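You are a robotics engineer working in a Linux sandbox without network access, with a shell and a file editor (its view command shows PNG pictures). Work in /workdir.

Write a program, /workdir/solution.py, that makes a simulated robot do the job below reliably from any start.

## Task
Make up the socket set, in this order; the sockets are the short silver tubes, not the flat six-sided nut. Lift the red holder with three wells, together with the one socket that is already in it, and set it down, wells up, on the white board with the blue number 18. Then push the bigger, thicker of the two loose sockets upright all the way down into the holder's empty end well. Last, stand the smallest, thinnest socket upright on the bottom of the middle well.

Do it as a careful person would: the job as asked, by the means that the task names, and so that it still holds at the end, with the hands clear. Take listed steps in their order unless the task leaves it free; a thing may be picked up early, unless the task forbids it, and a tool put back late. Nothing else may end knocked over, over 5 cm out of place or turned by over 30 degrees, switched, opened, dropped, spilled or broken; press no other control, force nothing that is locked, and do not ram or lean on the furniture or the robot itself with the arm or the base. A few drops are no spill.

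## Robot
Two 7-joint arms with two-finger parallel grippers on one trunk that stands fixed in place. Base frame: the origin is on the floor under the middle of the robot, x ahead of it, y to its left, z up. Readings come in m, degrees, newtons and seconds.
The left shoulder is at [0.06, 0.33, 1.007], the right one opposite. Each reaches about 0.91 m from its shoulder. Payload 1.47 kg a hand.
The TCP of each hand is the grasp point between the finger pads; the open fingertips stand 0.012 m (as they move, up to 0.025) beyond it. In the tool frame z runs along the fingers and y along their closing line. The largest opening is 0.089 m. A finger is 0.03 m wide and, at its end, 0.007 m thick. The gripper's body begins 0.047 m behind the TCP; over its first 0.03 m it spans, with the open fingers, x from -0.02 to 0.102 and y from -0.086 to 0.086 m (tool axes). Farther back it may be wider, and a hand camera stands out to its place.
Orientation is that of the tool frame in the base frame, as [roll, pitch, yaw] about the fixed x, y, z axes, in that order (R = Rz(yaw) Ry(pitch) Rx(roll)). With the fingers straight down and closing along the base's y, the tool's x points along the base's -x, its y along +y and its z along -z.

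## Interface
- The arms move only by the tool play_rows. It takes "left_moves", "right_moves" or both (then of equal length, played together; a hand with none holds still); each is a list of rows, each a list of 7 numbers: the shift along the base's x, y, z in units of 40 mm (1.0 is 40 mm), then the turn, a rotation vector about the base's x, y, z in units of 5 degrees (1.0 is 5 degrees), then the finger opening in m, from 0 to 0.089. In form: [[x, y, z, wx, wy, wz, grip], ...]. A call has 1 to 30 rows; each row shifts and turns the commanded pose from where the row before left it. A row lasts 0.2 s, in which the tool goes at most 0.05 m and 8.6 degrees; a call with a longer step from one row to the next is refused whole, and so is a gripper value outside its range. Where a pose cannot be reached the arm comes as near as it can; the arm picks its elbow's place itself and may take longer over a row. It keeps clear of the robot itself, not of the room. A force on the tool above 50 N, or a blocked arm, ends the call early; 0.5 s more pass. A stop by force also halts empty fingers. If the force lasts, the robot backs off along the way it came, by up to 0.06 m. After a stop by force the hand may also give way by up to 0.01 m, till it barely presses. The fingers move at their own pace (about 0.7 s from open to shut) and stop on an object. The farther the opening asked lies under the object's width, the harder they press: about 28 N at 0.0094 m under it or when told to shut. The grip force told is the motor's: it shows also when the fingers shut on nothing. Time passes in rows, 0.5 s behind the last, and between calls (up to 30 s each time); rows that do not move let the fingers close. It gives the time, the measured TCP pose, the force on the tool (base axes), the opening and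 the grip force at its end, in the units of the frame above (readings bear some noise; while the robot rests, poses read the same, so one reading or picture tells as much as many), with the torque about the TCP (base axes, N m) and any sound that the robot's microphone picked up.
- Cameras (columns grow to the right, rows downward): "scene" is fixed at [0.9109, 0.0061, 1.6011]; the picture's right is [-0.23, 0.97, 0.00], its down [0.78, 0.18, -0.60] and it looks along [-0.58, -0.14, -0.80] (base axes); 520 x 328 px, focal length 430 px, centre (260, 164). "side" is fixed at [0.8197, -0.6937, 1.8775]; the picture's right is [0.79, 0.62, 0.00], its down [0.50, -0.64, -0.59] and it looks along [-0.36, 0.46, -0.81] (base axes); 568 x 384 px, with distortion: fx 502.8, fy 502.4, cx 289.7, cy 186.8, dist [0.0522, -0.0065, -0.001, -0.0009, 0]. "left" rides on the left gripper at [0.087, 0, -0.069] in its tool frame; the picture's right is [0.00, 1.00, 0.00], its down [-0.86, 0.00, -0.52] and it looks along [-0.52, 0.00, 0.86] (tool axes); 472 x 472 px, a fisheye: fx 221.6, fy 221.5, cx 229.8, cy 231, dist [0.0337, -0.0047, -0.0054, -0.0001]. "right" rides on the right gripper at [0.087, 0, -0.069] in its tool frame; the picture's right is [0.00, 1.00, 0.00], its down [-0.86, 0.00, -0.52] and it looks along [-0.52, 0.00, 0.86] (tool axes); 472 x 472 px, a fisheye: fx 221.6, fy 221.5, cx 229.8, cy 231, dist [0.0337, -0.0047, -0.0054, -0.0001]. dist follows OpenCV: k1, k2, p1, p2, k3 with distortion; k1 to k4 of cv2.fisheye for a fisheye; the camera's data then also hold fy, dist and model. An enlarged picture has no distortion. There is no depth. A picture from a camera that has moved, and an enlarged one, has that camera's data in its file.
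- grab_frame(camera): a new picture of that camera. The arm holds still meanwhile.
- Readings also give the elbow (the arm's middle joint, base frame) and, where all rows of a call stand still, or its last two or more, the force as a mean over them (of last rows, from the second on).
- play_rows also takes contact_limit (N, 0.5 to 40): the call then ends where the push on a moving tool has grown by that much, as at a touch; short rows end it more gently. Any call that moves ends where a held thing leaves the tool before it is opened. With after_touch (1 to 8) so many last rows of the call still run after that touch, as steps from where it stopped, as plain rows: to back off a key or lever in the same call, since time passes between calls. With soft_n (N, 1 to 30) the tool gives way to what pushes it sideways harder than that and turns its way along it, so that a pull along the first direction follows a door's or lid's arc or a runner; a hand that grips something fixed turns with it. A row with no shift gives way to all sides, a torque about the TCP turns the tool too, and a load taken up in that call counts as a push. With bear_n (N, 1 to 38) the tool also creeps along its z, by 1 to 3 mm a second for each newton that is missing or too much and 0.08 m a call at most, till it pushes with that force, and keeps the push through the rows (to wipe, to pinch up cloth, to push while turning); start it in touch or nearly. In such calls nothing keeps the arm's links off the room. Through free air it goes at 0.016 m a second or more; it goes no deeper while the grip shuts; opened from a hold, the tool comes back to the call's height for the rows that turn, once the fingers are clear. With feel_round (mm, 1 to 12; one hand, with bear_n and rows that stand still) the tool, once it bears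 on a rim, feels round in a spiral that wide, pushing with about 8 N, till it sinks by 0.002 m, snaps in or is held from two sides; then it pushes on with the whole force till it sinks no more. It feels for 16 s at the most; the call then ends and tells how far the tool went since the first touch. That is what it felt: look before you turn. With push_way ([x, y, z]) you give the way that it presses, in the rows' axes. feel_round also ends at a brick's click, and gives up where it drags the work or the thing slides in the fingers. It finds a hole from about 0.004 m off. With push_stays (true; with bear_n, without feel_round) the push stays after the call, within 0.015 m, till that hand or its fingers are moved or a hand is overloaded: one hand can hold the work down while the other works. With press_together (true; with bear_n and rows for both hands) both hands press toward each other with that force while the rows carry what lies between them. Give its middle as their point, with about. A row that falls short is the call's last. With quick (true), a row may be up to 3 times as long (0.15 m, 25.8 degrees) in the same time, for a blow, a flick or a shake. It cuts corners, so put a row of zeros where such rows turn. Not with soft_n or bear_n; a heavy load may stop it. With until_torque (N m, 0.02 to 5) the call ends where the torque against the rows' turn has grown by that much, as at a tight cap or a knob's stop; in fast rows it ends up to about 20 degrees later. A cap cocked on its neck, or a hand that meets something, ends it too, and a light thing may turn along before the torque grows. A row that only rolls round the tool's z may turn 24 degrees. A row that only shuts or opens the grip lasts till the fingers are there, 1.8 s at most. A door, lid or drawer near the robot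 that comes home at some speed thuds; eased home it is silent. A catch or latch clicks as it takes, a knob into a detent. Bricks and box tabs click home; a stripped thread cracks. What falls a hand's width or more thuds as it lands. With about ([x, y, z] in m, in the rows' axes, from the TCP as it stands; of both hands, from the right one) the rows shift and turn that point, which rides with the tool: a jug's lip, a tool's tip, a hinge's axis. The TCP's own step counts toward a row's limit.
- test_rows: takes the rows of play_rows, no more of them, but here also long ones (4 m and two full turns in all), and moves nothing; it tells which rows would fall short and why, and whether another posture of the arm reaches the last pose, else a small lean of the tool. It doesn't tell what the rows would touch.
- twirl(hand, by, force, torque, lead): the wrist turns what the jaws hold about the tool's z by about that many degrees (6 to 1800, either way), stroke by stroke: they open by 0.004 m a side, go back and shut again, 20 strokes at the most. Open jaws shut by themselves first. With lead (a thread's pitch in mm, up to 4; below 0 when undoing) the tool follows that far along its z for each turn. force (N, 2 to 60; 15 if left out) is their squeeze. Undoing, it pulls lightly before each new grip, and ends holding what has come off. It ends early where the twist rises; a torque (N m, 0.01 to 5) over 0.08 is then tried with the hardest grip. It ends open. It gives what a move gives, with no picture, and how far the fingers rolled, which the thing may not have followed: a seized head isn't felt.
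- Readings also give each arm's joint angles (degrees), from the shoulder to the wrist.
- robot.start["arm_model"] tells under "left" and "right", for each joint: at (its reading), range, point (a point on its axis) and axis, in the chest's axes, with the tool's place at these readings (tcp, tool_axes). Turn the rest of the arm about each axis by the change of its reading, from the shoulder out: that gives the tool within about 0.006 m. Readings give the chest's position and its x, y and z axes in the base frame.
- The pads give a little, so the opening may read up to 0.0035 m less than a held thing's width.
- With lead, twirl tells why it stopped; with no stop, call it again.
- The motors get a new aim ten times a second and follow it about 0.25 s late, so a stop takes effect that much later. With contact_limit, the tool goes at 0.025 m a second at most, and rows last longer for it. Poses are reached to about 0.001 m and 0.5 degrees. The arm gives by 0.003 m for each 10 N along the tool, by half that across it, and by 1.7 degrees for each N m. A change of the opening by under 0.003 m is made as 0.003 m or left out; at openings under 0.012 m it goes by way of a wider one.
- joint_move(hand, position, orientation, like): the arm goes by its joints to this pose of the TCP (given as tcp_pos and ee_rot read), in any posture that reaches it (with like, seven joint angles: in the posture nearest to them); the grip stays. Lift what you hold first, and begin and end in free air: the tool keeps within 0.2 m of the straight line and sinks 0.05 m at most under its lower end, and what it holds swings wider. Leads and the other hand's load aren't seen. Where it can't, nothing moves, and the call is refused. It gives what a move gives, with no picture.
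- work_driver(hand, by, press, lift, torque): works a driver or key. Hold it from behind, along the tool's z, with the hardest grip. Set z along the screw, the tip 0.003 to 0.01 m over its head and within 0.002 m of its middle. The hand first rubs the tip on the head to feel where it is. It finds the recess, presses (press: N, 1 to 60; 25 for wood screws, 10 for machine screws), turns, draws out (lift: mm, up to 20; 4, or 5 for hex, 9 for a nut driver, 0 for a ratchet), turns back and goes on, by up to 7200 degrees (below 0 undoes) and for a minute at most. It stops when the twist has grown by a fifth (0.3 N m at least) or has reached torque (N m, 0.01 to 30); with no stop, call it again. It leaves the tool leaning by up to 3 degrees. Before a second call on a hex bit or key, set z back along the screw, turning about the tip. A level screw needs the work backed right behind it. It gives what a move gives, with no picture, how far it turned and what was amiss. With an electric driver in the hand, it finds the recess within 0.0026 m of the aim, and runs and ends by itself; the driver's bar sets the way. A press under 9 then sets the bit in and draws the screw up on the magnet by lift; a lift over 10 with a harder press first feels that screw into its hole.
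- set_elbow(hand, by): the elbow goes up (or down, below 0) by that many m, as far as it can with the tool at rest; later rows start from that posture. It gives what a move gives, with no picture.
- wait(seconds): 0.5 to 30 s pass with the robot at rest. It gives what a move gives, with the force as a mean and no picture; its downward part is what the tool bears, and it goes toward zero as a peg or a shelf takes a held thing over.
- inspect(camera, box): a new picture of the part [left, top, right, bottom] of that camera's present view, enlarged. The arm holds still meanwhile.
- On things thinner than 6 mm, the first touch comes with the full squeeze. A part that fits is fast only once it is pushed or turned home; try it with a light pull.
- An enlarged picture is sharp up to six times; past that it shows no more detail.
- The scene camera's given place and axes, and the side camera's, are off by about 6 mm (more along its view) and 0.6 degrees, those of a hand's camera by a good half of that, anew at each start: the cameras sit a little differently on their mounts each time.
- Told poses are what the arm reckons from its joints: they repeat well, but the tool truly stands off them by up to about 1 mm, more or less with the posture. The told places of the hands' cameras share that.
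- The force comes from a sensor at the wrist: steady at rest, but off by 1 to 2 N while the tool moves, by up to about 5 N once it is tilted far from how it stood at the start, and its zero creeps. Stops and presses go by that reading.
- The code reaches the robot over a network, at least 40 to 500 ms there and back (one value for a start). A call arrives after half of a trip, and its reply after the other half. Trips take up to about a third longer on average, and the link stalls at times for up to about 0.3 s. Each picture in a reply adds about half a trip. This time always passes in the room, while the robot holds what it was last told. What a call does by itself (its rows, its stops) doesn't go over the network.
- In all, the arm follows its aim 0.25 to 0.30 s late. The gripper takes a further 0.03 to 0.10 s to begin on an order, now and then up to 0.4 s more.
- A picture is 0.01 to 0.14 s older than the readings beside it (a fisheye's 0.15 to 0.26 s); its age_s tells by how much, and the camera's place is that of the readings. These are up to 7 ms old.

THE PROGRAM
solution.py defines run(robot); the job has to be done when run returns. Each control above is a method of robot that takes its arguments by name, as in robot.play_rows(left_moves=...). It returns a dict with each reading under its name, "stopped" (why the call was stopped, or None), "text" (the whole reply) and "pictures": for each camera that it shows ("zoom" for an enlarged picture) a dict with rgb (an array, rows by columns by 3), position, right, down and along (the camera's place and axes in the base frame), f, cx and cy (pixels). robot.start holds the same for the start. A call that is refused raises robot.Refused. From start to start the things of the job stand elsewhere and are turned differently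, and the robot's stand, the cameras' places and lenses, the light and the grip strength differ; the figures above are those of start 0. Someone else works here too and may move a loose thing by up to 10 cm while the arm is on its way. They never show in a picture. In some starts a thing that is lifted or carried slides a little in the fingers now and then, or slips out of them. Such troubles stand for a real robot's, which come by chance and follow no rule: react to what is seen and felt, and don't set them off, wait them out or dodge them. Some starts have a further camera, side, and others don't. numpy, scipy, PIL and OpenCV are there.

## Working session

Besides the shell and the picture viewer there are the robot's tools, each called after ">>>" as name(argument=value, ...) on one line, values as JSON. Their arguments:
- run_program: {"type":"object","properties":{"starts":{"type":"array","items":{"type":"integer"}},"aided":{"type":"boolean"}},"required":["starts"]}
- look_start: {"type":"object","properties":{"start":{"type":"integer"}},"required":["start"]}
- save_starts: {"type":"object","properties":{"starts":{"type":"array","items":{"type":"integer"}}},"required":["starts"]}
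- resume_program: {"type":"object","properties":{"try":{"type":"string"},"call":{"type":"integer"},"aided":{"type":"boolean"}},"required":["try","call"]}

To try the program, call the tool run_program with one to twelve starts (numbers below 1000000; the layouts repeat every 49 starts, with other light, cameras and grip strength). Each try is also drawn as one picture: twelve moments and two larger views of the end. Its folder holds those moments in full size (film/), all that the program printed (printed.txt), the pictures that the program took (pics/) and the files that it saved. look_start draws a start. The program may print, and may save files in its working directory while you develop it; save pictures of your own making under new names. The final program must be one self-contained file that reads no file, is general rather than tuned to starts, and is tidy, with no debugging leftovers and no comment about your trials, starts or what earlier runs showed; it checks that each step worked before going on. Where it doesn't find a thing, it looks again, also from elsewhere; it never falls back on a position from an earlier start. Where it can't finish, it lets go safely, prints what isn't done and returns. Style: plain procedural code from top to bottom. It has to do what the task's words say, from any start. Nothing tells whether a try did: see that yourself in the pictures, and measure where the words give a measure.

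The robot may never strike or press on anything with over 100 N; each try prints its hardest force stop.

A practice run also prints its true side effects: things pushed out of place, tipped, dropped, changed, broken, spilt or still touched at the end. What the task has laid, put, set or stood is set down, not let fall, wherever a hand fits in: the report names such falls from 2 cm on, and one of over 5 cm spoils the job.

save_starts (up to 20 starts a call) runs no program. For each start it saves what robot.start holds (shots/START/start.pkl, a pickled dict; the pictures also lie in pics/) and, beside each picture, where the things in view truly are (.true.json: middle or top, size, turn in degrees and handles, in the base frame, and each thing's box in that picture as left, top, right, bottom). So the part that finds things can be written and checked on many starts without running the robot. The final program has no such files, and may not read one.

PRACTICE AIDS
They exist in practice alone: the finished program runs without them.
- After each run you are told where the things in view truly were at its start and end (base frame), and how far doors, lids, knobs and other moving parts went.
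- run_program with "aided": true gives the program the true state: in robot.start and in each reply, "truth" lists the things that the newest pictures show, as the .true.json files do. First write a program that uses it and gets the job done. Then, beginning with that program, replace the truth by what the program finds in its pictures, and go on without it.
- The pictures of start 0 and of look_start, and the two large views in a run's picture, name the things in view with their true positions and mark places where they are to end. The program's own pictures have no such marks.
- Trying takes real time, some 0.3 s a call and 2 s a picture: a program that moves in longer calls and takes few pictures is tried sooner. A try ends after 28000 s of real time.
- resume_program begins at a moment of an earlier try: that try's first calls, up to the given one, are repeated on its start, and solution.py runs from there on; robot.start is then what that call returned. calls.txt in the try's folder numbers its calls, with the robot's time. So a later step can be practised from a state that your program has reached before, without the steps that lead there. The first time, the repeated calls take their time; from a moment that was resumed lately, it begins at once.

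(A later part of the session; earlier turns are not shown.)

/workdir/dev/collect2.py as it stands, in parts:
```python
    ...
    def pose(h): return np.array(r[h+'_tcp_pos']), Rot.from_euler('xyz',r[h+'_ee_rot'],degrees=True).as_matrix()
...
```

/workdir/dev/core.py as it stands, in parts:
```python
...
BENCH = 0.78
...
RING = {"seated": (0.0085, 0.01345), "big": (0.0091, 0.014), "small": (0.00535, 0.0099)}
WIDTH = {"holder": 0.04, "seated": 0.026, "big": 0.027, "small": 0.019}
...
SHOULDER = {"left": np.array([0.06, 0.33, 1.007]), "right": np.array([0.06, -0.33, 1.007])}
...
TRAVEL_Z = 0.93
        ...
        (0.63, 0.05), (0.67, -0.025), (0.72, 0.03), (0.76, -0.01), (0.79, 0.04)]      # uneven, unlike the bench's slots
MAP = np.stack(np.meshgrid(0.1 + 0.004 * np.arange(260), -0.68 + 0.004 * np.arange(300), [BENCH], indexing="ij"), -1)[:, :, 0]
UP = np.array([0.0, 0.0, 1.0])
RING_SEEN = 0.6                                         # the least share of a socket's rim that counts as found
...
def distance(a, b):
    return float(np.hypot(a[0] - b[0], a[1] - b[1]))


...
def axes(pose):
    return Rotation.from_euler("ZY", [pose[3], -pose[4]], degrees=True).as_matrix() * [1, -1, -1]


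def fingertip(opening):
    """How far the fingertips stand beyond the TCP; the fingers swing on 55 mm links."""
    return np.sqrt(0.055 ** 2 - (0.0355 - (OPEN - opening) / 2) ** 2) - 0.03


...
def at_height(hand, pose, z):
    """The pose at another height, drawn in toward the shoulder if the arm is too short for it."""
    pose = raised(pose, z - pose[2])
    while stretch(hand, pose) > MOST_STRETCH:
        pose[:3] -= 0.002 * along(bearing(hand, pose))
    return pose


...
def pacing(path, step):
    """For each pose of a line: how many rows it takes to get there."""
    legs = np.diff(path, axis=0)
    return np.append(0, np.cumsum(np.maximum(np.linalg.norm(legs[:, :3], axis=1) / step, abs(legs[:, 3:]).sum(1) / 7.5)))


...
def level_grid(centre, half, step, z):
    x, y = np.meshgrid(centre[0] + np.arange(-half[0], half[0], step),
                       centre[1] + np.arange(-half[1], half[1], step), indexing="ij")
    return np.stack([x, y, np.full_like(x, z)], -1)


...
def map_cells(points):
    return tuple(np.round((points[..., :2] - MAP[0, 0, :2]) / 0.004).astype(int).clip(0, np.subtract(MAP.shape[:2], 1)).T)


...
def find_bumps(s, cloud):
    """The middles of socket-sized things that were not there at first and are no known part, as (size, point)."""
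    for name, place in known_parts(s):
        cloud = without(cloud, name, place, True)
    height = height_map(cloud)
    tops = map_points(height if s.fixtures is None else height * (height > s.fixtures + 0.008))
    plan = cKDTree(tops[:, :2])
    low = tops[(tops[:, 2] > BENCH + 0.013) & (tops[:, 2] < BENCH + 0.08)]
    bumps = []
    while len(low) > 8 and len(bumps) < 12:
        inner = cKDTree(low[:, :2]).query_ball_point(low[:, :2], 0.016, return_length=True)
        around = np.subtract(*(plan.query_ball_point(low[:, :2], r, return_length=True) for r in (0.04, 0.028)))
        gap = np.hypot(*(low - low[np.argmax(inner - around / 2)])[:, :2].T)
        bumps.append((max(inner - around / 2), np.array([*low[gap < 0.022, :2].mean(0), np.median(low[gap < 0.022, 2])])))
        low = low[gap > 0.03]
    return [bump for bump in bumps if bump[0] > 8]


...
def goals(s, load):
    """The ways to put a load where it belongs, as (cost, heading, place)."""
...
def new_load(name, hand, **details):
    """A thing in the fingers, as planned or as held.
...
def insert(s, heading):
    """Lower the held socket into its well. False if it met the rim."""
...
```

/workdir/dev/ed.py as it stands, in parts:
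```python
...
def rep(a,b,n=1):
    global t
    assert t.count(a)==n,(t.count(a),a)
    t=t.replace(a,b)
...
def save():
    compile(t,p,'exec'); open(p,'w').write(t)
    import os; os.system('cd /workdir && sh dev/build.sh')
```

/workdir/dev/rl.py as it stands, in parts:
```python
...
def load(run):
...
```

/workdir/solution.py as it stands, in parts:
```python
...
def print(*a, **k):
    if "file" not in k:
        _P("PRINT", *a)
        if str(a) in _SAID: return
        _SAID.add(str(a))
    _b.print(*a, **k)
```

```bash
cd /workdir; sed -n 960,1510p dev/core.py; cat dev/ed.py; cat dev/build.sh
```

```text
    pose = make_pose(load.hand, place, heading, load.tilt)
    return make_pose(load.hand, place[:3] - axes(pose) @ load.foot, heading, load.tilt)


def footprint(name, middles, yaws):
    """Discs that cover a thing at each of many places: their middles and their radius."""
    ways = np.column_stack([np.cos(np.radians(yaws)), np.sin(np.radians(yaws))])
    steps = np.array([-0.04, 0.0, 0.04] if name == "holder" else [0.0])[:, None]
    return middles[:, None, :2] + steps * ways[:, None], 0.028 if name == "holder" else 0.016


def inland(s, points):
    """How far points lie inside the bench's edges."""
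    return np.minimum(points[..., :2] - s.bench[0], s.bench[1] - points[..., :2]).min(-1)


def goal_place(s, name, yaw=0.0):
    if name == "holder":
        return np.array([*s.place["board"][:2], BENCH + BLOCK["board"][2], yaw])
    return well_place(s.place["holder"], name)


def goals(s, load):
    """The ways to put a load where it belongs, as (cost, heading, place)."""
    name = load.name
    if abs(load.tilt) > (30 if name == "holder" else 17):
        return []
    points = obstacles(s, ("board", "holder", *with_load(s, name)))
    first = 0 if name == "holder" else s.place["holder"][3]
    choices = []
    for heading in first + np.arange(0, 360, 15):
        place = goal_place(s, name, heading + load.skew)
        cost = rate(load.hand, pose_for(load, place, heading), WIDTH[name] + 0.012, points)
        if name != "holder":                            # jaws across the holder, camera over its longer part
            cost += abs(np.sin(np.radians(heading - first))) + 10 * WELL[name] * np.cos(np.radians(heading - first))
        choices.append((cost, heading, place))
    return best_first(choices)


def rests(s, load, start):
    """Free spots of the bench where the right hand can take a load on, as (cost, heading, place)."""
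    points = obstacles(s, with_load(s, load.name))
    plan = cKDTree(points[:, :2])
    spots = level_grid([0.54, -0.02], (0.2, 0.28), 0.02, BENCH + RING[load.name][1] if load.lies else BENCH).reshape(-1, 3)
    reach = np.hypot(*(spots - SHOULDER["right"])[:, :2].T)
    choices = []
    for twist in range(-90, 91, 30):
        headings = bearing(load.hand, spots.T) + twist
        discs, radius = footprint(load.name, spots, headings + load.skew)
        room = plan.query(discs)[0].min(1) - radius
        costs = (60 * np.maximum(0.0, (0.07 if load.lies else 0.045) - room) + abs(twist) / 300
                 + 3 * np.hypot(*(spots[:, :2] - start[:2]).T) + 4 * abs(reach - 0.5)
                 + 30 * np.maximum(0.0, 0.1 - inland(s, spots)))
        fit = (room > 0.008) & (reach > 0.36) & (reach < 0.66) & (inland(s, discs).min(1) > 0.04)
        for index in np.argsort(costs + 1e3 * ~fit)[:fit.sum()]:
            place = np.array([*spots[index], headings[index] + load.skew])
            pose = pose_for(load, place, headings[index])
            if reachable(load.hand, pose) and clearance(load.hand, pose, load.opening, points) > 0.01:
                choices.append((costs[index], headings[index], place))
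                break
    return best_first(choices)


def route(s, load, start, goal):
    """A low line of poses for a load that ends over a pose: around what stands on the bench, or else over it."""
    hand, t = load.hand, np.linspace(0, 1, 31)
    straight = start + np.outer(t, goal - start)
    feet = np.array([axes(pose) @ load.foot for pose in straight])
    yaws = straight[:, 3] + load.skew
    plan = cKDTree(obstacles(s, ("board", *with_load(s, load.name)))[:, :2])
    aside = np.cross(UP, goal[:3] - start[:3]) * min(1.0, 0.3 / (distance(start, goal) + 1e-6))
    choices = []
    for early, late in product(np.linspace(-1.5, 1.5, 13), repeat=2):
        line = straight[:, :3] + np.outer(3 * t * (1 - t) * ((1 - t) * early + t * late), aside)
        discs, radius = footprint(load.name, line + feet, yaws)
        toll = (1 + 5 * np.clip(1 - (plan.query(discs)[0].min(1) - radius - 0.01) / 0.025, 0, 1)
                + 200 * np.maximum(0.0, 0.06 - inland(s, discs).min(1)))
        choices.append((toll @ np.linalg.norm(np.gradient(line, axis=0), axis=1), np.hstack([line, straight[:, 3:]])))
    for _, path in best_first(choices):
        if all(0.24 < stretch(hand, pose) < MOST_STRETCH + 0.003 for pose in path):
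            break
    else:
        return None
    points = obstacles(s, with_load(s, load.name))
    discs, radius = footprint(load.name, path[:, :3] + feet, yaws)
    heights = []
    for pose, foot, middles in zip(path, feet, discs):
        near = np.linalg.norm(points[:, None, :2] - middles, axis=2).min(1) < radius + 0.012
        z = points[near, 2].max(initial=BENCH) + (0.018 if load.name in WELL else 0.022) + 0.014 * load.lies - foot[2]
        while z < TRAVEL_Z and clearance(hand, raised(pose, z - pose[2]), load.width, points) < 0.012:
            z += 0.005
        heights.append(min(z, TRAVEL_Z + 0.02))
    heights[0], heights[-1] = max(heights[0], start[2]), max(heights[-1], goal[2] + 0.028)
    heights = maximum_filter1d(heights, 2 * int(np.clip(0.5 / (distance(start, goal) + 1e-6), 2, 15)) + 1)
    return [at_height(hand, pose, z) for pose, z in zip(path, heights)] + [raised(goal, 0.028)]


def failures(s, name, hand, pose):
    """The cost of trying again what did not work before."""
    return 3 * sum(tried[:2] == (name, hand) and abs(wrap(tried[2] - pose[3])) < 25 and abs(tried[3] - pose[4]) < 12
                   for tried in s.failed)


def new_load(name, hand, **details):
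    """A thing in the fingers, as planned or as held.

    foot: its underside's middle (if it lies, its middle) in the tool's axes; tilt: the tool's, when it is set down;
    skew: its yaw less the heading; spare: how far short of the pose the grip still holds; direct: needs no rest.
    """
    usual = dict(name=name, hand=hand, width=WIDTH[name], skew=0.0, spare=0.007, lies=False, direct=False)
    return SimpleNamespace(**{**usual, **details})


def upright_grips(s, name):
    """The ways to take a standing thing, as (cost, load): straight to its goal where that can be done."""
    place = s.place[name]
    points = obstacles(s, with_load(s, name))
    if name == "holder":                                # corner height of the fingers, shift along it, cost
        grips, headings = [(0.003, -0.008, 0), (0.003, -0.04, 1.5), (0.003, 0.03, 2)], place[3] + np.array([0, 180])
    else:
        grips, headings = [(0.0165, 0.0, 0.1), (0.008, 0.0, 0)], np.arange(0, 360, 10)
    choices = []
    for hand, tilt, (corner, shift, extra) in product(SIDE, np.arange(0, 51, 2.5), grips):
        turn = axes([0, 0, 0, 0, tilt])
        rated = []
        for heading in headings:
            tip = np.array([shift * np.cos(np.radians(place[3] - heading)), 0, corner + 0.015 * turn[2, 0]])
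            load = new_load(name, hand, tilt=tilt, skew=place[3] - heading, foot=fingertip(WIDTH[name]) * UP - tip @ turn,
                            opening=WIDTH[name] + (0.024 if name == "holder" else 0.018),
                            spare=0.013 if name == "holder" else 0.0235 - corner)
            load.pose = pose_for(load, place, heading)
            rated.append((rate(hand, load.pose, load.opening, points) + failures(s, name, hand, load.pose), load))
        for cost, load in best_first(rated)[:1]:
            cost += extra + tilt / 15 + 0.1 * (hand != s.hand)
            choices.append((cost + 3.5, load))
            if corner != 0.008:
                choices += [(cost + end[0], SimpleNamespace(**dict(vars(load), direct=True))) for end in goals(s, load)[:1]]
    return best_first(choices)


def deepest_grip(hand, name, centre, axis, floor, heading, tilt, swing):
    """On a toppled socket: the pose whose fingers just stay above the floor, and off the bench after the swing."""
    now, later = axes([0, 0, 0, heading, tilt]), axes([0, 0, 0, heading, tilt + swing])
    tips = level_grid([0, 0], (0.0161, 0.0161), 0.002, 0.0).reshape(-1, 3)[:, [0, 2, 1]]     # from the middle, tool axes
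    room = np.minimum(centre[2] + tips @ now[2] - 0.015 * abs(now[2, 0]) - floor,
                      half_height(name, later[2] @ (axis @ now)) + tips @ later[2] - 0.015 * abs(later[2, 0]))
    miss = np.linalg.norm(tips - [0, 0, 0.012], axis=1) + 10 * np.maximum(0.003 - room, 0)
    tip = centre + now @ tips[miss.argmin()]
    return make_pose(hand, tip - fingertip(WIDTH[name]) * now[:, 2], heading, tilt), miss.min()


def toppled_grips(s, name, centre, axis):
    """The ways to take a toppled socket, as (cost, load): to swing it upright, or at least to lay it better."""
    points = obstacles(s, (name,))
    floor = max(centre[2] - half_height(name, axis[2]), BENCH)
    holder = s.place["holder"]
    if holder is not None and on_block("holder", holder, centre, 0.004):
        floor = max(floor, holder[2] + BLOCK["holder"][2])
    toward = np.degrees(np.arctan2(axis[1], axis[0]))
    choices = []
    for hand, heading in product(SIDE, toward + np.arange(0, 360, 15)):
        across = abs(axis @ along(heading + 90))
        lean = np.degrees(np.arctan2(axis @ along(heading), axis[2]))
        width = SOCKET_HEIGHT * across + WIDTH[name] * np.sqrt(max(0.0, 1 - across ** 2))
        swings = []                                     # the swing, whether it lies after that, the cost
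        if across < 0.3 and abs(lean) < 105:
            swings.append((np.clip(lean, -90, 90), False, 6 * across))
        if abs(axis[2]) < 0.25:
            swings.append((0.0, True, 7 + 16 * across ** 2 * (1 - across ** 2)))
        elif across < 0.3:
            swings.append((lean - 90 * np.sign(lean), True, 7 + 6 * across))
        for (swing, lies, extra), tilt in product(swings, range(TILT_RANGE[0], TILT_RANGE[1] + 1, 5)):
            if TILT_RANGE[0] - 2 <= tilt + swing <= TILT_RANGE[1] + 2:
                pose, miss = deepest_grip(hand, name, centre, axis, floor, heading, tilt, swing)
                cost, slack = min((rate(hand, pose, width + gap, points) + 0.02 / gap, gap) for gap in (0.009, 0.016))
                foot = centre if lies else centre - axis * SOCKET_HEIGHT / 2
                load = new_load(name, hand, pose=pose, tilt=tilt + swing, foot=(foot - pose[:3]) @ axes(pose), lies=lies,
                                width=width, opening=width + slack, direct=not lies and -1 <= tilt + swing <= 15)
                cost += failures(s, name, hand, pose) + extra + 100 * miss + 2 * (not load.direct)
                choices.append((cost + (abs(tilt - 10) + abs(load.tilt - 10)) / 60, load))
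    return best_first(choices)


def choose(s, grips):
    """The best of these grips that has somewhere to go, along a way that the arm can follow."""
    refused = []
    for _, load in grips:
        kind = (load.hand, load.direct, load.lies, round(load.pose[3] / 40), round(load.pose[4] / 15))
        if kind in refused or len(refused) > 20:
            continue
        use(s, load.hand)
        here = tool_pose(s, load.hand)
        approach = [at_height(load.hand, here, max(here[2], TRAVEL_Z)), at_height(load.hand, load.pose, TRAVEL_Z), load.pose]
        if can_follow(s, load.hand, approach):
            for _, heading, place in (goals(s, load) if load.direct else rests(s, load, load.pose))[:5]:
                goal = pose_for(load, place, heading)
                path = route(s, load, load.pose, goal)
                if path is not None and can_follow(s, load.hand, [*approach, *path, goal]):
                    return load
        refused.append(kind)
    return None


# ---------------------------------------------------------------- handling

def hover(s, load):
    """Bring the open fingers over a grip. It counts as failed until the thing is held."""
    rise(s, load.hand)
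    s.failed.append((load.name, load.hand, *load.pose[3:]))
    s.grip[load.hand] = load.opening
    travel(s, load.hand, raised(load.pose, 0.05))


def descend(s, load, pose):
    """Feel the open fingers down to a grip; by how much they have to stay short of it."""
    move(s, load.hand, raised(pose, 0.04), 0.0012)
    touched = feel_down(s, load.hand, tool_pose(s, load.hand)[2] - pose[2], 4, 0.003)
    short = tool_pose(s, load.hand)[2] - pose[2]
    if short > load.spare:
        raise RuntimeError(f"the fingers met something beside the {load.name}")
    return short + 0.001 if touched else 0.0


def grip(s, load, pose, short):
    """Shut the fingers on a thing, that far above the pose that was planned."""
    hand = load.hand
    foot = pose[:3] + axes(pose) @ load.foot
    move(s, hand, raised(pose, short), 0.0012)
    set_grip(s, hand, 0.0)
    width = s.now[hand + "_gripper_width"]
    if not WIDTH[load.name] - 0.004 < width < load.width + 0.004:
        set_grip(s, hand, load.opening)
        raise RuntimeError(f"the fingers missed the {load.name}")
    point, turn = tool_frame(s, hand)
    load.foot, load.width = (foot - point) @ turn, width
    s.held, s.place[load.name] = load, None
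    s.placed &= load.name != "holder"
    s.failed.pop()


def carry(s, ends):
    """Bring the held thing over the first of these ends that the arm can get to: (heading, place) or None."""
    held = s.held
    for _, heading, place in ends[:7]:
        goal = pose_for(held, place, heading)
        path = route(s, held, tool_pose(s, held.hand), goal)
        if path is not None and can_follow(s, held.hand, [*path, goal]):
            glide(s, held.hand, path[:-1])
            move(s, held.hand, path[-1])
            return heading, place
    return None


def check_hold(s):
    """See how far the socket has slid or swung in the fingers."""
    held = s.held
    point, turn = tool_frame(s, held.hand)
    pose = tool_pose(s, held.hand)
    foot = point + turn @ held.foot
    upward = axes(pose) @ axes(np.append(pose[:4], held.tilt))[2]
    pic = close_photo(s, held.hand, held.name, foot)
    top, axis, seen = max((fit_ring(pic, held.name, foot + (SOCKET_HEIGHT - slide) * upward, 0.01, turn[:, 1])
                           for slide in (0.0, 0.007, 0.014)), key=lambda fit: fit[2])
    if seen > RING_SEEN:
        pad = point + (fingertip(held.width) - 0.007) * turn[:, 2]
        pivot = foot + upward * ((pad - foot) @ upward)
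        if axis @ upward < np.cos(np.radians(5)):
            held.tilt = np.clip(pose[4] + np.degrees(np.arcsin(axis @ along(pose[3]))), *TILT_RANGE)
            upward = axes(pose) @ axes(np.append(pose[:4], held.tilt))[2]
        sight = np.column_stack([upward, pic["position"] - top])
        height = np.linalg.lstsq(sight, top - pivot, rcond=None)[0][0]
        held.foot = (pivot + (height - SOCKET_HEIGHT) * upward - point) @ turn


def withdraw(s, hand):
    for step in (0.03, 0.04):
        pose = tool_pose(s, hand)
        move(s, hand, at_height(hand, pose, pose[2] + step))
        s.grip[hand] = 0.075


def release(s, place):
    hand = s.held.hand
    set_grip(s, hand, s.now[hand + "_gripper_width"] + 0.012)
    s.place[s.held.name], s.held = place, None
    withdraw(s, hand)


def set_down(s, heading, place):
    """Lower the held thing onto the bench or the board until it bears, and let go."""
    held, hand = s.held, s.held.hand
    if held.name in WELL and not held.lies and held.tilt >= 0:
        check_hold(s)
    move(s, hand, raised(pose_for(held, place, heading), 0.02))
    if not feel_down(s, hand, 0.042, 4 if held.name in WELL else 8, 0.0015) or not holding(s, hand):
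        raise RuntimeError(f"the {held.name} did not come to rest")
    s.lost_at = place
    if held.lies:
        s.lying[held.name] = place[:3]
    release(s, None if held.lies else place)


def insert(s, heading):
    """Lower the held socket into its well. False if it met the rim."""
    hand, name = s.held.hand, s.held.name
    check_hold(s)
    goal = pose_for(s.held, goal_place(s, name), heading)
    move(s, hand, raised(goal, 0.019), 0.001)
    touched = feel_down(s, hand, 0.027, 4)
    short = tool_pose(s, hand)[2] - goal[2]
    if not touched or not holding(s, hand):
        raise RuntimeError(f"the {name} socket found no bottom")
    if short > (0.005 if name == "small" else 0.0105):
        move(s, hand, raised(goal, 0.035))
        return False
    if name != "small":
        feel_down(s, hand, short + 0.025, 22)
    s.inside.add(name)
    release(s, None)
    return True


def rest(s):
    """Put the held thing on a free spot of the bench."""
    end = carry(s, rests(s, s.held, tool_pose(s, s.held.hand)))
    if end is None:
        raise RuntimeError(f"there is no room for the {s.held.name}")
    set_down(s, *end)


def deliver(s):
    """Bring the held thing to its goal, or to a rest if this grip cannot get there."""
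    name, hand = s.held.name, s.held.hand
    target = "board" if name == "holder" else "holder"
    for _ in range(5 * s.held.direct):
        end = None if s.place[target] is None else carry(s, goals(s, s.held))
        if end is None:
            break
        yaw = s.place[target][3]
        if not check(s, hand, target):
            continue
        if name == "holder":
            set_down(s, end[0], goal_place(s, name, end[1][3]))
            s.placed = True
            review(s, hand)
            check(s, hand, "board")
            return
        if insert(s, end[0] + s.place[target][3] - yaw):
            return
    rest(s)


def fetch(s, name):
    """Look at a standing thing, close in, look again, grip it and deliver it."""
    load = choose(s, upright_grips(s, name))
    if load is None:
        s.duds[name].append(s.place[name])
        s.place[name] = None
        raise RuntimeError(f"no hand can take the {name}")

    def grasp():
        return pose_for(load, s.place[name], s.place[name][3] - load.skew)

    hover(s, load)
    if check(s, load.hand, name) and (name != "holder" or check_wells(s)):
        short = descend(s, load, grasp())
        if check(s, load.hand, name):
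            grip(s, load, grasp(), short)
            deliver(s)
            return
    s.failed.pop()


def stand_up(s, name, centre, axis):
    """Take a toppled socket and stand it in its well or on the bench, or lay it where that can be done."""
    load = choose(s, toppled_grips(s, name, centre, axis))
    if load is None:
        raise RuntimeError(f"no hand can take the toppled {name} socket")
    s.lying[name] = centre
    hover(s, load)
    grip(s, load, load.pose, descend(s, load, load.pose))
    del s.lying[name]
    move(s, load.hand, raised(tool_pose(s, load.hand), 0.022))
    deliver(s)


def examine(s, name, spot):
    """Look closely at a spot for a socket in any attitude, and set it right. False if it is not there."""
    pics = look_around(s, spot)
    score, centre, axis = fit_tube(pics, name, spot) if len(pics) > 1 else (0.0, None, None)
    if score < 0.26 - 0.02 * s.misses or \
            any(other in WELL and distance(place, centre) < 0.01 for other, place in known_parts(s)):
        return False
    s.misses = 0
    s.clutter = s.clutter[np.hypot(*(s.clutter[:, :2] - centre[:2]).T) > RING[name][1] + 0.016]
    foot = np.array([*(centre - axis * SOCKET_HEIGHT / 2), 0.0])
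    if axis[2] < 0.985:
        stand_up(s, name, centre, axis)
    elif name != "small" and s.place["holder"] is not None and distance(foot, goal_place(s, name)) < 0.008:
        s.inside.add(name)
    else:
        s.place[name] = foot
    return True


def retrieve(s, name):
    """Find a socket: where it was last seen lying, else by a survey, else among the bumps and in the wells."""
    spot = s.lying.pop(name, None)
    if spot is not None and examine(s, name, spot):
        return
    survey(s)
    if s.place[name] is None:
        bumps = sorted(s.bumps, key=lambda bump: 60 * distance(bump[1], s.lost_at) - min(bump[0], 35))
        spots = [top - 0.006 * UP for _, top in bumps[:4]]
        if s.place["holder"] is not None:
            wells = [well_place(s.place["holder"], well)[:3] + 0.015 * UP for well in WELL if well not in s.inside]
            spots += sorted(wells, key=lambda well: distance(well, goal_place(s, name)))
        if not any(examine(s, name, spot) for spot in spots):
            s.misses += 1


def go_over(s, point):
    """Bring a hand that reaches there, fingers straight down and across the holder, over a point."""
    yaw = s.place["holder"][3]
    for hand in sorted(SIDE, key=lambda hand: hand != s.hand):
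        poses = [make_pose(hand, point, heading) for heading in (yaw + 180, yaw)]
        poses = [pose for pose in poses if reachable(hand, pose)]
        if poses:
            pose = min(poses, key=lambda pose: abs(pose[3] - tool_pose(s, hand)[3]))
            if hand == s.hand and distance(pose, tool_pose(s, hand)) < 0.08:
                move(s, hand, pose)
            else:
                travel(s, hand, pose)
            return hand
    raise RuntimeError("no hand reaches over the holder")


def press_home(s):
    """Press on the big socket with shut fingers and feel whether it is down."""
    hand = go_over(s, goal_place(s, "big")[:3] + 0.095 * UP)
    if not review(s, hand):
        return
    top = goal_place(s, "big")[:3] + SOCKET_HEIGHT * UP
    set_grip(s, hand, 0.0)
    move(s, hand, make_pose(hand, top + (fingertip(0.0) + 0.014) * UP, tool_pose(s, hand)[3]), 0.0012)
    touched = feel_down(s, hand, 0.02, 4) and feel_down(s, hand, 0.036, 38)
    s.pressed = touched and -0.003 < tool_pose(s, hand)[2] - fingertip(0.0) - top[2] < 0.0025
    withdraw(s, hand)


def review(s, hand):
    """Check from above that the holder and the sockets put in it are in place."""
    return check(s, hand, "holder") and check_wells(s)


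def holder_on_board(s):
    holder, board = s.place["holder"], s.place["board"]
    return s.placed and holder is not None and board is not None and holder[2] > BENCH and distance(holder, board) < 0.02


def holder_is_handy(s):
    """Whether a socket can be put in the holder where it is: in easy reach, and not on the board's edge."""
    over = on_block("board", s.place["board"], top_points("holder", s.place["holder"]))
    return (over.all() or not over.any()) and min(distance(s.place["holder"], point) for point in SHOULDER.values()) < 0.68


def let_go(s):
    """Lower whatever the fingers hold until it bears, open them and get the hand clear."""
    hand = s.hand
    width = s.now[hand + "_gripper_width"]
    if s.grip[hand] == 0 and width > 0.004:
        any(feel_down(s, hand, 0.04, 4, 0.002) for _ in range(4))
        set_grip(s, hand, min(width + 0.012, OPEN))
        s.lost_at = tool_pose(s, hand)
        withdraw(s, hand)
    s.held = None
    rise(s, hand)


def recover(s, upsets):
    """After a mishap: put down what is still held, note where a thing was lost, and get the hand clear."""
    play(s, s.hand, still(s, s.hand, 4))
    if s.held is not None:
        s.lost_at = tool_pose(s, s.hand)
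        if s.held.name == "holder":
            s.holder_yaw = s.lost_at[3] + s.held.skew
        if holding(s, s.hand) and upsets < 3:
            rest(s)
    let_go(s)


def next_step(s):
    """Do the first thing that is still to do. True once the whole job is seen to be done."""
    if s.place["holder"] is None or s.place["board"] is None:
        survey(s)
        return False
    if "seated" not in s.inside and (holder_on_board(s) or (holder_is_handy(s) and s.reseats < 4)):
        name = "seated"
        s.reseats += 1
    elif not holder_on_board(s):
        name = "holder"
    elif "big" not in s.inside:
        name = "big"
    elif not s.pressed:
        press_home(s)
        return False
    elif "small" not in s.inside:
        name = "small"
    else:
        hand = go_over(s, goal_place(s, "small")[:3] + 0.11 * UP)
        return review(s, hand) and check(s, hand, "board") and holder_on_board(s)
    if s.place[name] is None:
        retrieve(s, name)
    else:
        fetch(s, name)
    return False


def run(robot):
    names = ("board", "holder", "big", "small", "seated")
    s = SimpleNamespace(
        robot=robot, now=robot.start, hand="left", parked=set(), grip=dict.fromkeys(SIDE, OPEN), held=None,
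        mount={hand: np.zeros(6) for hand in SIDE}, calibrated=set(), surveys=0, pic=None,
        place=dict.fromkeys(names), duds={name: [] for name in names}, lost_at=WORK_CENTRE, holder_yaw=0.0,
        clutter=None, fixtures=None, bench=None, bumps=[], lying={}, failed=[], reseats=0, misses=0,
        inside={"seated"}, placed=False, pressed=False)
    s.heading = {hand: bearing(hand, s.now[hand + "_tcp_pos"]) + side * s.now[hand + "_joint angles"][6]
                 for hand, side in SIDE.items()}
    done, upsets = False, 0
    for _ in range(MOST_STEPS):
        try:
            if upsets:
                recover(s, upsets)
            upsets = 0
            done = next_step(s)
        except (RuntimeError, robot.Refused) as trouble:
            print("Trouble:", str(trouble).split(";")[0])
            upsets += 1
        if done or s.surveys > MOST_SURVEYS or s.misses > MOST_MISSES:
            break
    try:
        let_go(s)
        park(s, s.hand)
    except (RuntimeError, robot.Refused) as trouble:
        print("The hand could not be parked:", trouble)
    steps = {"setting the holder with its socket on the board": holder_on_board(s) and "seated" in s.inside,
             "pushing the big socket down in the end well": s.pressed,
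             "standing the small socket in the middle well": "small" in s.inside,
             "the last check": done}
    left = [step for step, finished in steps.items() if not finished]
    print("Not done: " + "; ".join(left) if left else "The socket set is made up.")
p='/workdir/dev/core.py'; t=open(p).read()
def rep(a,b,n=1):
    global t
    assert t.count(a)==n,(t.count(a),a)
    t=t.replace(a,b)
def fn(name,new):
    """replace a whole top-level function"""
    global t
    i=t.index('\ndef '+name+'(')+1
    import re
    m=re.search(r'\n\n\n(?=\S)',t[i:])
    j=i+m.start() if m else len(t)-1
    t=t[:i]+new.strip('\n')+t[j:]
def save():
    compile(t,p,'exec'); open(p,'w').write(t)
    import os; os.system('cd /workdir && sh dev/build.sh')
cd /workdir; cat dev/core.py dev/shim.py dev/preset.py > solution.py
```

```bash
cd /workdir/dev; cat > /tmp/e.py <<'EOF'
import sys; sys.path.insert(0,'/workdir/dev')
from ed import *
rep('''MAP = np.stack(np.meshgrid(0.1 + 0.004 * np.arange(260), -0.68 + 0.004 * np.arange(300), [BENCH], indexing="ij"), -1)[:, :, 0]''',
'''MAP = np.stack(np.meshgrid(0.1 + 0.004 * np.arange(260), -0.68 + 0.004 * np.arange(300), [BENCH],
                           indexing="ij"), -1)[:, :, 0]''')
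rep('''    return np.append(0, np.cumsum(np.maximum(np.linalg.norm(legs[:, :3], axis=1) / step, abs(legs[:, 3:]).sum(1) / 7.5)))''',
'''    rows = np.maximum(np.linalg.norm(legs[:, :3], axis=1) / step, abs(legs[:, 3:]).sum(1) / 7.5)
    return np.append(0, np.cumsum(rows))''')
rep('''    return tuple(np.round((points[..., :2] - MAP[0, 0, :2]) / 0.004).astype(int).clip(0, np.subtract(MAP.shape[:2], 1)).T)''',
'''    cells = np.round((points[..., :2] - MAP[0, 0, :2]) / 0.004).astype(int)
    return tuple(cells.clip(0, np.subtract(MAP.shape[:2], 1)).T)''')
rep('''        bumps.append((max(inner - around / 2), np.array([*low[gap < 0.022, :2].mean(0), np.median(low[gap < 0.022, 2])])))''',
'''        bump = low[gap < 0.022]
        bumps.append((max(inner - around / 2), np.array([*bump[:, :2].mean(0), np.median(bump[:, 2])])))''')
rep('''    spots = level_grid([0.54, -0.02], (0.2, 0.28), 0.02, BENCH + RING[load.name][1] if load.lies else BENCH).reshape(-1, 3)''',
'''    height = BENCH + RING[load.name][1] if load.lies else BENCH
    spots = level_grid([0.54, -0.02], (0.2, 0.28), 0.02, height).reshape(-1, 3)''')
rep('''            load = new_load(name, hand, tilt=tilt, skew=place[3] - heading, foot=fingertip(WIDTH[name]) * UP - tip @ turn,
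''','''            load = new_load(name, hand, tilt=tilt, skew=place[3] - heading,
                            foot=fingertip(WIDTH[name]) * UP - tip @ turn,
''')
rep('''                choices += [(cost + end[0], SimpleNamespace(**dict(vars(load), direct=True))) for end in goals(s, load)[:1]]''',
'''                straight = SimpleNamespace(**dict(vars(load), direct=True))
                choices += [(cost + end[0], straight) for end in goals(s, load)[:1]]''')
rep('''    tips = level_grid([0, 0], (0.0161, 0.0161), 0.002, 0.0).reshape(-1, 3)[:, [0, 2, 1]]     # from the middle, tool axes''',
'''    tips = level_grid([0, 0], (0.0161, 0.0161), 0.002, 0.0).reshape(-1, 3)[:, [0, 2, 1]]    # tool axes, from its middle''')
rep('''                load = new_load(name, hand, pose=pose, tilt=tilt + swing, foot=(foot - pose[:3]) @ axes(pose), lies=lies,
                                width=width, opening=width + slack, direct=not lies and -1 <= tilt + swing <= 15)''',
'''                load = new_load(name, hand, pose=pose, tilt=tilt + swing, foot=(foot - pose[:3]) @ axes(pose),
                                width=width, opening=width + slack, lies=lies,
                                direct=not lies and -1 <= tilt + swing <= 15)''')
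rep('''        approach = [at_height(load.hand, here, max(here[2], TRAVEL_Z)), at_height(load.hand, load.pose, TRAVEL_Z), load.pose]''',
'''        approach = [at_height(load.hand, here, max(here[2], TRAVEL_Z)),
                    at_height(load.hand, load.pose, TRAVEL_Z), load.pose]''')
rep('''    return s.placed and holder is not None and board is not None and holder[2] > BENCH and distance(holder, board) < 0.02''',
'''    known = holder is not None and board is not None
    return s.placed and known and holder[2] > BENCH and distance(holder, board) < 0.02''')
rep('''    return (over.all() or not over.any()) and min(distance(s.place["holder"], point) for point in SHOULDER.values()) < 0.68''',
'''    reach = min(distance(s.place["holder"], point) for point in SHOULDER.values())
    return (over.all() or not over.any()) and reach < 0.68''')
save()
EOF
python /tmp/e.py; cd /workdir; awk 'length>120 {print FILENAME": "FNR": "length}' dev/core.py; cp dev/core.py dev/core_v7.py; cp dev/core.py solution.py; python -m pyflakes solution.py 2>&1 | head; python -c "import solution; print(solution.MAP.shape)"
```

```text
python3.13: No module named pyflakes
(260, 300, 3)
```

>>> run_program(starts=[35,36,37,38,39], aided=false)

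```text
start 35: the program ran to its end; ended at 648 s after 287 calls; force stops 0; side effects: none; picture: runs/028_start35/film.png
truly, at the start (base frame, m): socket holder middle [0.457, 0.222, 0.788], turned 114.0 degrees; number board middle [0.458, -0.171, 0.786], turned 11.0 degrees; socket middle [0.332, -0.025, 0.797], turned -180.0 degrees; near socket well top [0.494, 0.238, 0.783], turned 114.0 degrees; socket middle [0.696, 0.166, 0.797], turned 162.0 degrees; middle socket well top [0.457, 0.222, 0.783], turned 114.0 degrees; socket middle [0.42, 0.206, 0.8], turned 114.0 degrees; nut middle [0.61, -0.13, 0.786], turned -90.0 degrees; new spark plug middle [0.71, -0.075, 0.829], turned -90.0 degrees; old spark plug middle [0.71, 0.015, 0.829], turned -90.0 degrees; crane pump lever middle [0.59, 0.413, 0.635], turned to -0.0 degrees (shut 0.0, open 40.0); cylinder head middle [0.71, -0.03, 0.799], turned -90.0 degrees; torch battery middle [0.69, -0.21, 0.81], turned -90.0 degrees
truly, at the end (base frame, m): socket holder middle [0.456, -0.17, 0.8], turned 105.0 degrees; number board middle [0.458, -0.171, 0.786], turned 11.0 degrees; socket middle [0.495, -0.16, 0.812], turned 39.0 degrees; near socket well top [0.495, -0.16, 0.795], turned 105.0 degrees; socket middle [0.457, -0.171, 0.813], turned -159.0 degrees; middle socket well top [0.456, -0.17, 0.795], turned 105.0 degrees; crane boom middle [0.695, 0.763, 1.135], slid to -0.0 (shut 0.0, open 0.09)
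truly, parts that move: crane pump lever turns from 0 (shut) to 40 (open) degrees: -0 at the start, -0 to -0 on the way, -0 at the end; battery tester contact arm turns from 0 (shut) to 100 (open) degrees: 100 at the start, 100 to 100 on the way, 100 at the end; crane boom slides from 0 (shut) to 90 (open) mm: -0 at the start, -0 to -0 on the way, -0 at the end; battery tester test button slides from 0 (shut) to 5 (open) mm: -0 at the start, -0 to -0 on the way, -0 at the end
Trouble: stopped in row 5 (right hand): the held thing left the tool
Trouble: stopped in row 9 (left hand): the held thing left the tool
The socket set is made up.

start 36: the program ran to its end; ended at 999 s after 505 calls; force stops 0; side effects: none; picture: runs/028_start36/film.png
truly, at the start (base frame, m): socket holder middle [0.52, 0.215, 0.788], turned -153.0 degrees; number board middle [0.418, -0.088, 0.786], turned -61.0 degrees; socket middle [0.325, 0.07, 0.797], turned -109.0 degrees; near socket well top [0.502, 0.25, 0.783], turned -153.0 degrees; socket middle [0.773, -0.014, 0.797], turned 27.0 degrees; middle socket well top [0.52, 0.215, 0.783], turned -153.0 degrees; nut middle [0.56, -0.13, 0.786], turned -90.0 degrees; new spark plug middle [0.66, -0.075, 0.829], turned -90.0 degrees; torch battery middle [0.64, -0.21, 0.81], turned -90.0 degrees; old spark plug middle [0.66, 0.015, 0.829], turned -90.0 degrees; cylinder head middle [0.66, -0.03, 0.799], turned -90.0 degrees; torch battery middle [0.64, -0.27, 0.81], turned -90.0 degrees; bolt middle [0.587, -0.308, 0.787], turned 160.0 degrees; socket middle [0.538, 0.179, 0.8], turned -153.0 degrees; bolt middle [0.587, -0.353, 0.787], turned 160.0 degrees; battery tester contact arm middle [0.83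, -0.206, 0.9], turned to 100.0 degrees (shut 0.0, open 100.0)
truly, at the end (base frame, m): socket holder middle [0.42, -0.087, 0.8], turned -134.0 degrees; number board middle [0.418, -0.088, 0.786], turned -61.0 degrees; socket middle [0.391, -0.059, 0.812], turned 42.0 degrees; near socket well top [0.391, -0.059, 0.795], turned -134.0 degrees; socket middle [0.419, -0.087, 0.813], turned 7.0 degrees; middle socket well top [0.42, -0.087, 0.795], turned -134.0 degrees; crane boom middle [0.645, 0.763, 1.135], slid to -0.0 (shut 0.0, open 0.09); dry ball bearing middle [0.6, -0.52, 0.787], turned -90.0 degrees
truly, parts that move: battery tester contact arm turns from 0 (shut) to 100 (open) degrees: 100 at the start, 100 to 100 on the way, 100 at the end; battery tester test button slides from 0 (shut) to 5 (open) mm: -0 at the start, -0 to -0 on the way, -0 at the end; crane pump lever turns from 0 (shut) to 40 (open) degrees: -0 at the start, -0 to -0 on the way, -0 at the end; crane boom slides from 0 (shut) to 90 (open) mm: -0 at the start, -0 to -0 on the way, -0 at the end
Trouble: stopped in row 9 (left hand): the held thing left the tool
Trouble: the fingers met something beside the big
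Trouble: the fingers met something beside the big
Trouble: stopped in row 8 (right hand): the held thing left the tool
Trouble: stopped in row 9 (left hand): the held thing left the tool
The socket set is made up.

start 37: the program ran to its end; ended at 1440 s after 629 calls; force stops 0; side effects: none; picture: runs/028_start37/film.png
truly, at the start (base frame, m): socket holder middle [0.462, 0.115, 0.788], turned -157.0 degrees; number board middle [0.408, -0.323, 0.786], turned 34.0 degrees; socket middle [0.569, -0.004, 0.797], turned -23.0 degrees; near socket well top [0.446, 0.152, 0.783], turned -157.0 degrees; socket middle [0.659, -0.14, 0.797], turned -50.0 degrees; middle socket well top [0.462, 0.115, 0.783], turned -157.0 degrees; socket middle [0.478, 0.078, 0.8], turned -157.0 degrees; nut middle [0.61, -0.13, 0.786], turned -90.0 degrees; bolt middle [0.637, -0.308, 0.787], turned 160.0 degrees; torch battery middle [0.69, -0.21, 0.81], turned -90.0 degrees; torch battery middle [0.69, -0.27, 0.81], turned -90.0 degrees; bolt middle [0.637, -0.353, 0.787], turned 160.0 degrees; new spark plug middle [0.71, -0.075, 0.829], turned -90.0 degrees; old spark plug middle [0.71, 0.015, 0.829], turned -90.0 degrees; cylinder head middle [0.71, -0.03, 0.799], turned -90.0 degrees
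truly, at the end (base frame, m): socket holder middle [0.413, -0.323, 0.8], turned 87.0 degrees; number board middle [0.408, -0.323, 0.786], turned 34.0 degrees; socket middle [0.452, -0.325, 0.813], turned -5.0 degrees; near socket well top [0.453, -0.325, 0.795], turned 87.0 degrees; socket middle [0.414, -0.324, 0.812], turned 88.0 degrees; middle socket well top [0.413, -0.323, 0.795], turned 87.0 degrees; crane boom middle [0.695, 0.763, 1.135], slid to -0.0 (shut 0.0, open 0.09); socket middle [0.373, -0.321, 0.812], turned 87.0 degrees
truly, parts that move: crane pump lever turns from 0 (shut) to 40 (open) degrees: -0 at the start, -0 to -0 on the way, -0 at the end; battery tester contact arm turns from 0 (shut) to 100 (open) degrees: 100 at the start, 100 to 100 on the way, 100 at the end; crane boom slides from 0 (shut) to 90 (open) mm: -0 at the start, -0 to -0 on the way, -0 at the end; battery tester test button slides from 0 (shut) to 5 (open) mm: -0 at the start, -0 to -0 on the way, -0 at the end; bearing packer lid turns from 0 (shut) to 100 (open) degrees: -0 at the start, -0 to -0 on the way, -0 at the end
Trouble: stopped in row 9 (right hand): the held thing left the tool
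Trouble: stopped in row 11 (right hand): the held thing left the tool
Trouble: stopped in row 7 (right hand): the held thing left the tool
Trouble: the fingers met something beside the small
Trouble: the fingers met something beside the small
Trouble: the fingers met something beside the small
Trouble: the fingers missed the small
Trouble: the small did not come to rest
Trouble: the small did not come to rest
Trouble: the small did not come to rest
The socket set is made up.

start 38: the program ran to its end; ended at 415 s after 218 calls; force stops 0; side effects: none; picture: runs/028_start38/film.png
truly, at the start (base frame, m): socket holder middle [0.407, 0.155, 0.788], turned 17.0 degrees; number board middle [0.551, -0.347, 0.786], turned -83.0 degrees; socket middle [0.418, -0.071, 0.797], turned 101.0 degrees; near socket well top [0.419, 0.117, 0.783], turned 17.0 degrees; socket middle [0.64, 0.039, 0.797], turned -10.0 degrees; middle socket well top [0.407, 0.155, 0.783], turned 17.0 degrees; socket middle [0.395, 0.193, 0.8], turned 17.0 degrees; nut middle [0.66, -0.18, 0.786], turned -90.0 degrees; old spark plug middle [0.76, -0.035, 0.829], turned -90.0 degrees
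truly, at the end (base frame, m): socket holder middle [0.551, -0.343, 0.8], turned -91.0 degrees; number board middle [0.551, -0.347, 0.786], turned -83.0 degrees; socket middle [0.511, -0.343, 0.812], turned 60.0 degrees; near socket well top [0.511, -0.343, 0.795], turned -91.0 degrees; socket middle [0.551, -0.342, 0.813], turned -46.0 degrees; middle socket well top [0.551, -0.343, 0.795], turned -91.0 degrees; crane boom middle [0.745, 0.713, 1.135], slid to -0.0 (shut 0.0, open 0.09)
truly, parts that move: crane pump lever turns from 0 (shut) to 40 (open) degrees: -0 at the start, -0 to -0 on the way, -0 at the end; battery tester contact arm turns from 0 (shut) to 100 (open) degrees: 100 at the start, 100 to 100 on the way, 100 at the end; crane boom slides from 0 (shut) to 90 (open) mm: -0 at the start, -0 to -0 on the way, -0 at the end; battery tester test button slides from 0 (shut) to 5 (open) mm: -0 at the start, -0 to -0 on the way, -0 at the end
Trouble: stopped in row 9 (right hand): the held thing left the tool
The socket set is made up.

start 39: the program ran to its end; ended at 327 s after 151 calls; force stops 0; side effects: none; picture: runs/028_start39/film.png
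truly, at the start (base frame, m): socket holder middle [0.599, 0.156, 0.788], turned -172.0 degrees; number board middle [0.551, -0.274, 0.786], turned -172.0 degrees; socket middle [0.469, 0.055, 0.797], turned -143.0 degrees; near socket well top [0.593, 0.195, 0.783], turned -172.0 degrees; socket middle [0.723, -0.199, 0.797], turned 134.0 degrees; middle socket well top [0.599, 0.156, 0.783], turned -172.0 degrees; socket middle [0.605, 0.116, 0.8], turned -172.0 degrees; nut middle [0.71, -0.13, 0.786], turned -90.0 degrees; bolt middle [0.737, -0.308, 0.787], turned 160.0 degrees
truly, at the end (base frame, m): socket holder middle [0.551, -0.272, 0.8], turned 90.0 degrees; number board middle [0.551, -0.274, 0.786], turned -172.0 degrees; socket middle [0.591, -0.272, 0.812], turned 179.0 degrees; near socket well top [0.591, -0.272, 0.795], turned 90.0 degrees; socket middle [0.551, -0.272, 0.813], turned 124.0 degrees; middle socket well top [0.551, -0.272, 0.795], turned 90.0 degrees
truly, parts that move: crane pump lever turns from 0 (shut) to 40 (open) degrees: -0 at the start, -0 to -0 on the way, -0 at the end; battery tester contact arm turns from 0 (shut) to 100 (open) degrees: 100 at the start, 100 to 100 on the way, 100 at the end; battery tester test button slides from 0 (shut) to 5 (open) mm: -0 at the start, -0 to -0 on the way, -0 at the end
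The socket set is made up.
```

```bash
cd /workdir; ls runs/028_start37 runs/028_start37/film; cmp solution.py dev/core.py && echo same
```

```text
runs/028_start37:
calls.txt
film
film.png
pics
printed.txt
solution.py

runs/028_start37/film:
00_0s.png
01_31s.png
02_68s.png
03_109s.png
04_202s.png
05_288s.png
06_463s.png
07_673s.png
08_901s.png
09_1057s.png
10_1235s.png
11_1440s.png
same
```

View /workdir/runs/028_start37/film.png

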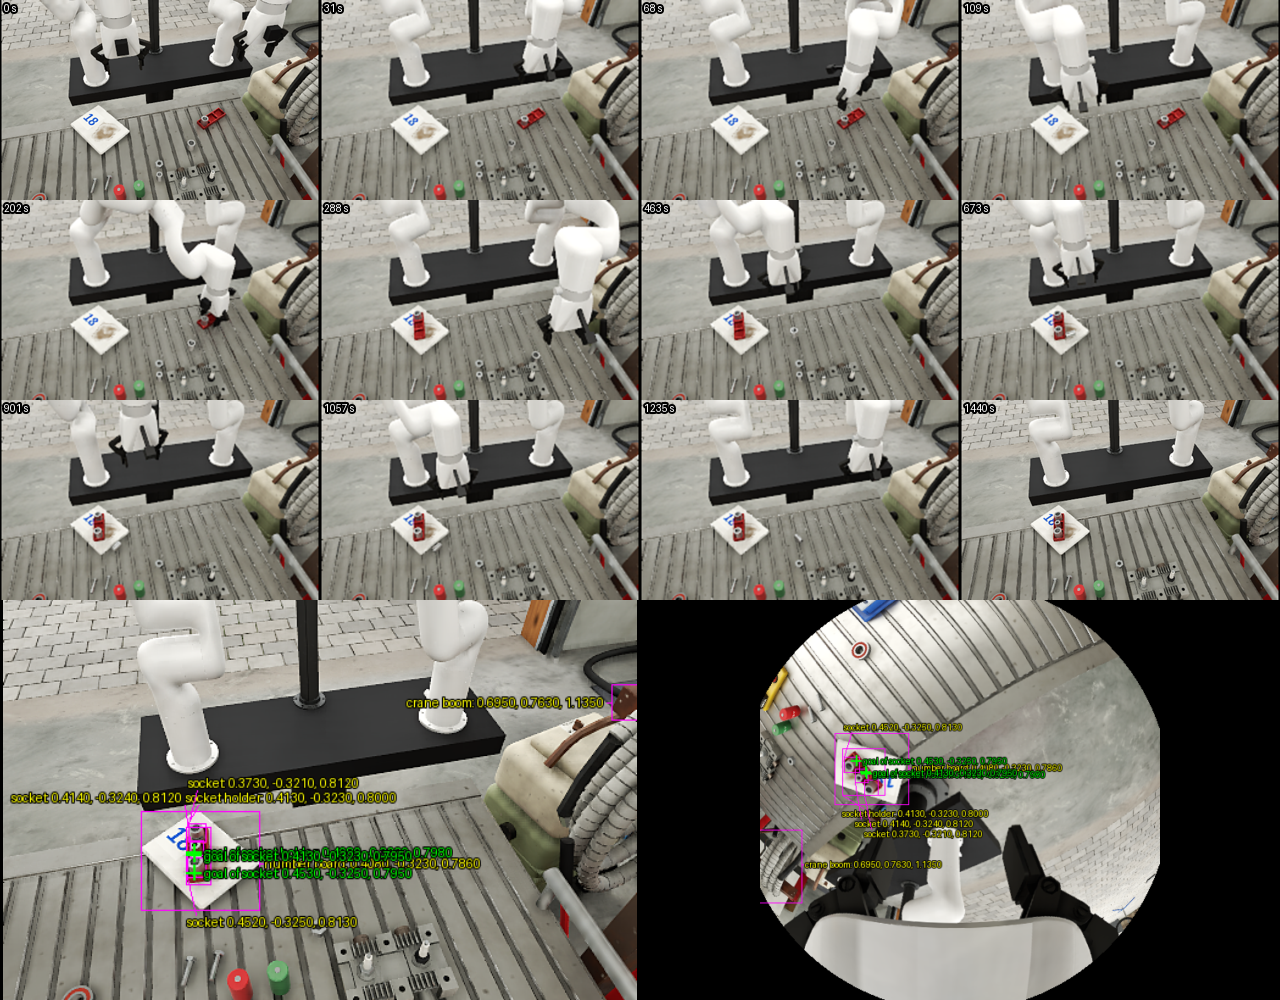

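```bash
cd /workdir; cat > dev/ends.py <<'EOF'
import sys,glob,os
from PIL import Image, ImageDraw
ims=[]
for d in sorted(glob.glob(f'/workdir/runs/{sys.argv[1]}_start*')):
    ps=sorted(glob.glob(d+'/pics/*.png'), key=lambda p:int(os.path.basename(p).split('_')[0]))
    z=[p for p in ps if 'zoom' in p][-1]
    im=Image.open(z).convert('RGB'); im.thumbnail((420,420))
    c=Image.new('RGB',(420,420)); c.paste(im,(0,0)); ImageDraw.Draw(c).text((4,4),os.path.basename(d)+' '+os.path.basename(z),fill=(255,255,0))
    ims.append(c)
W=3; H=(len(ims)+W-1)//W
o=Image.new('RGB',(420*W,420*H))
for i,c in enumerate(ims): o.paste(c,(420*(i%W),420*(i//W)))
o.save('/workdir/dev/m1.png')
EOF
ls runs/028_start35/pics | tail -5; python dev/ends.py 028
```

```text
318_zoom.png
325_zoom.json
325_zoom.png
327_left.json
327_left.png
```

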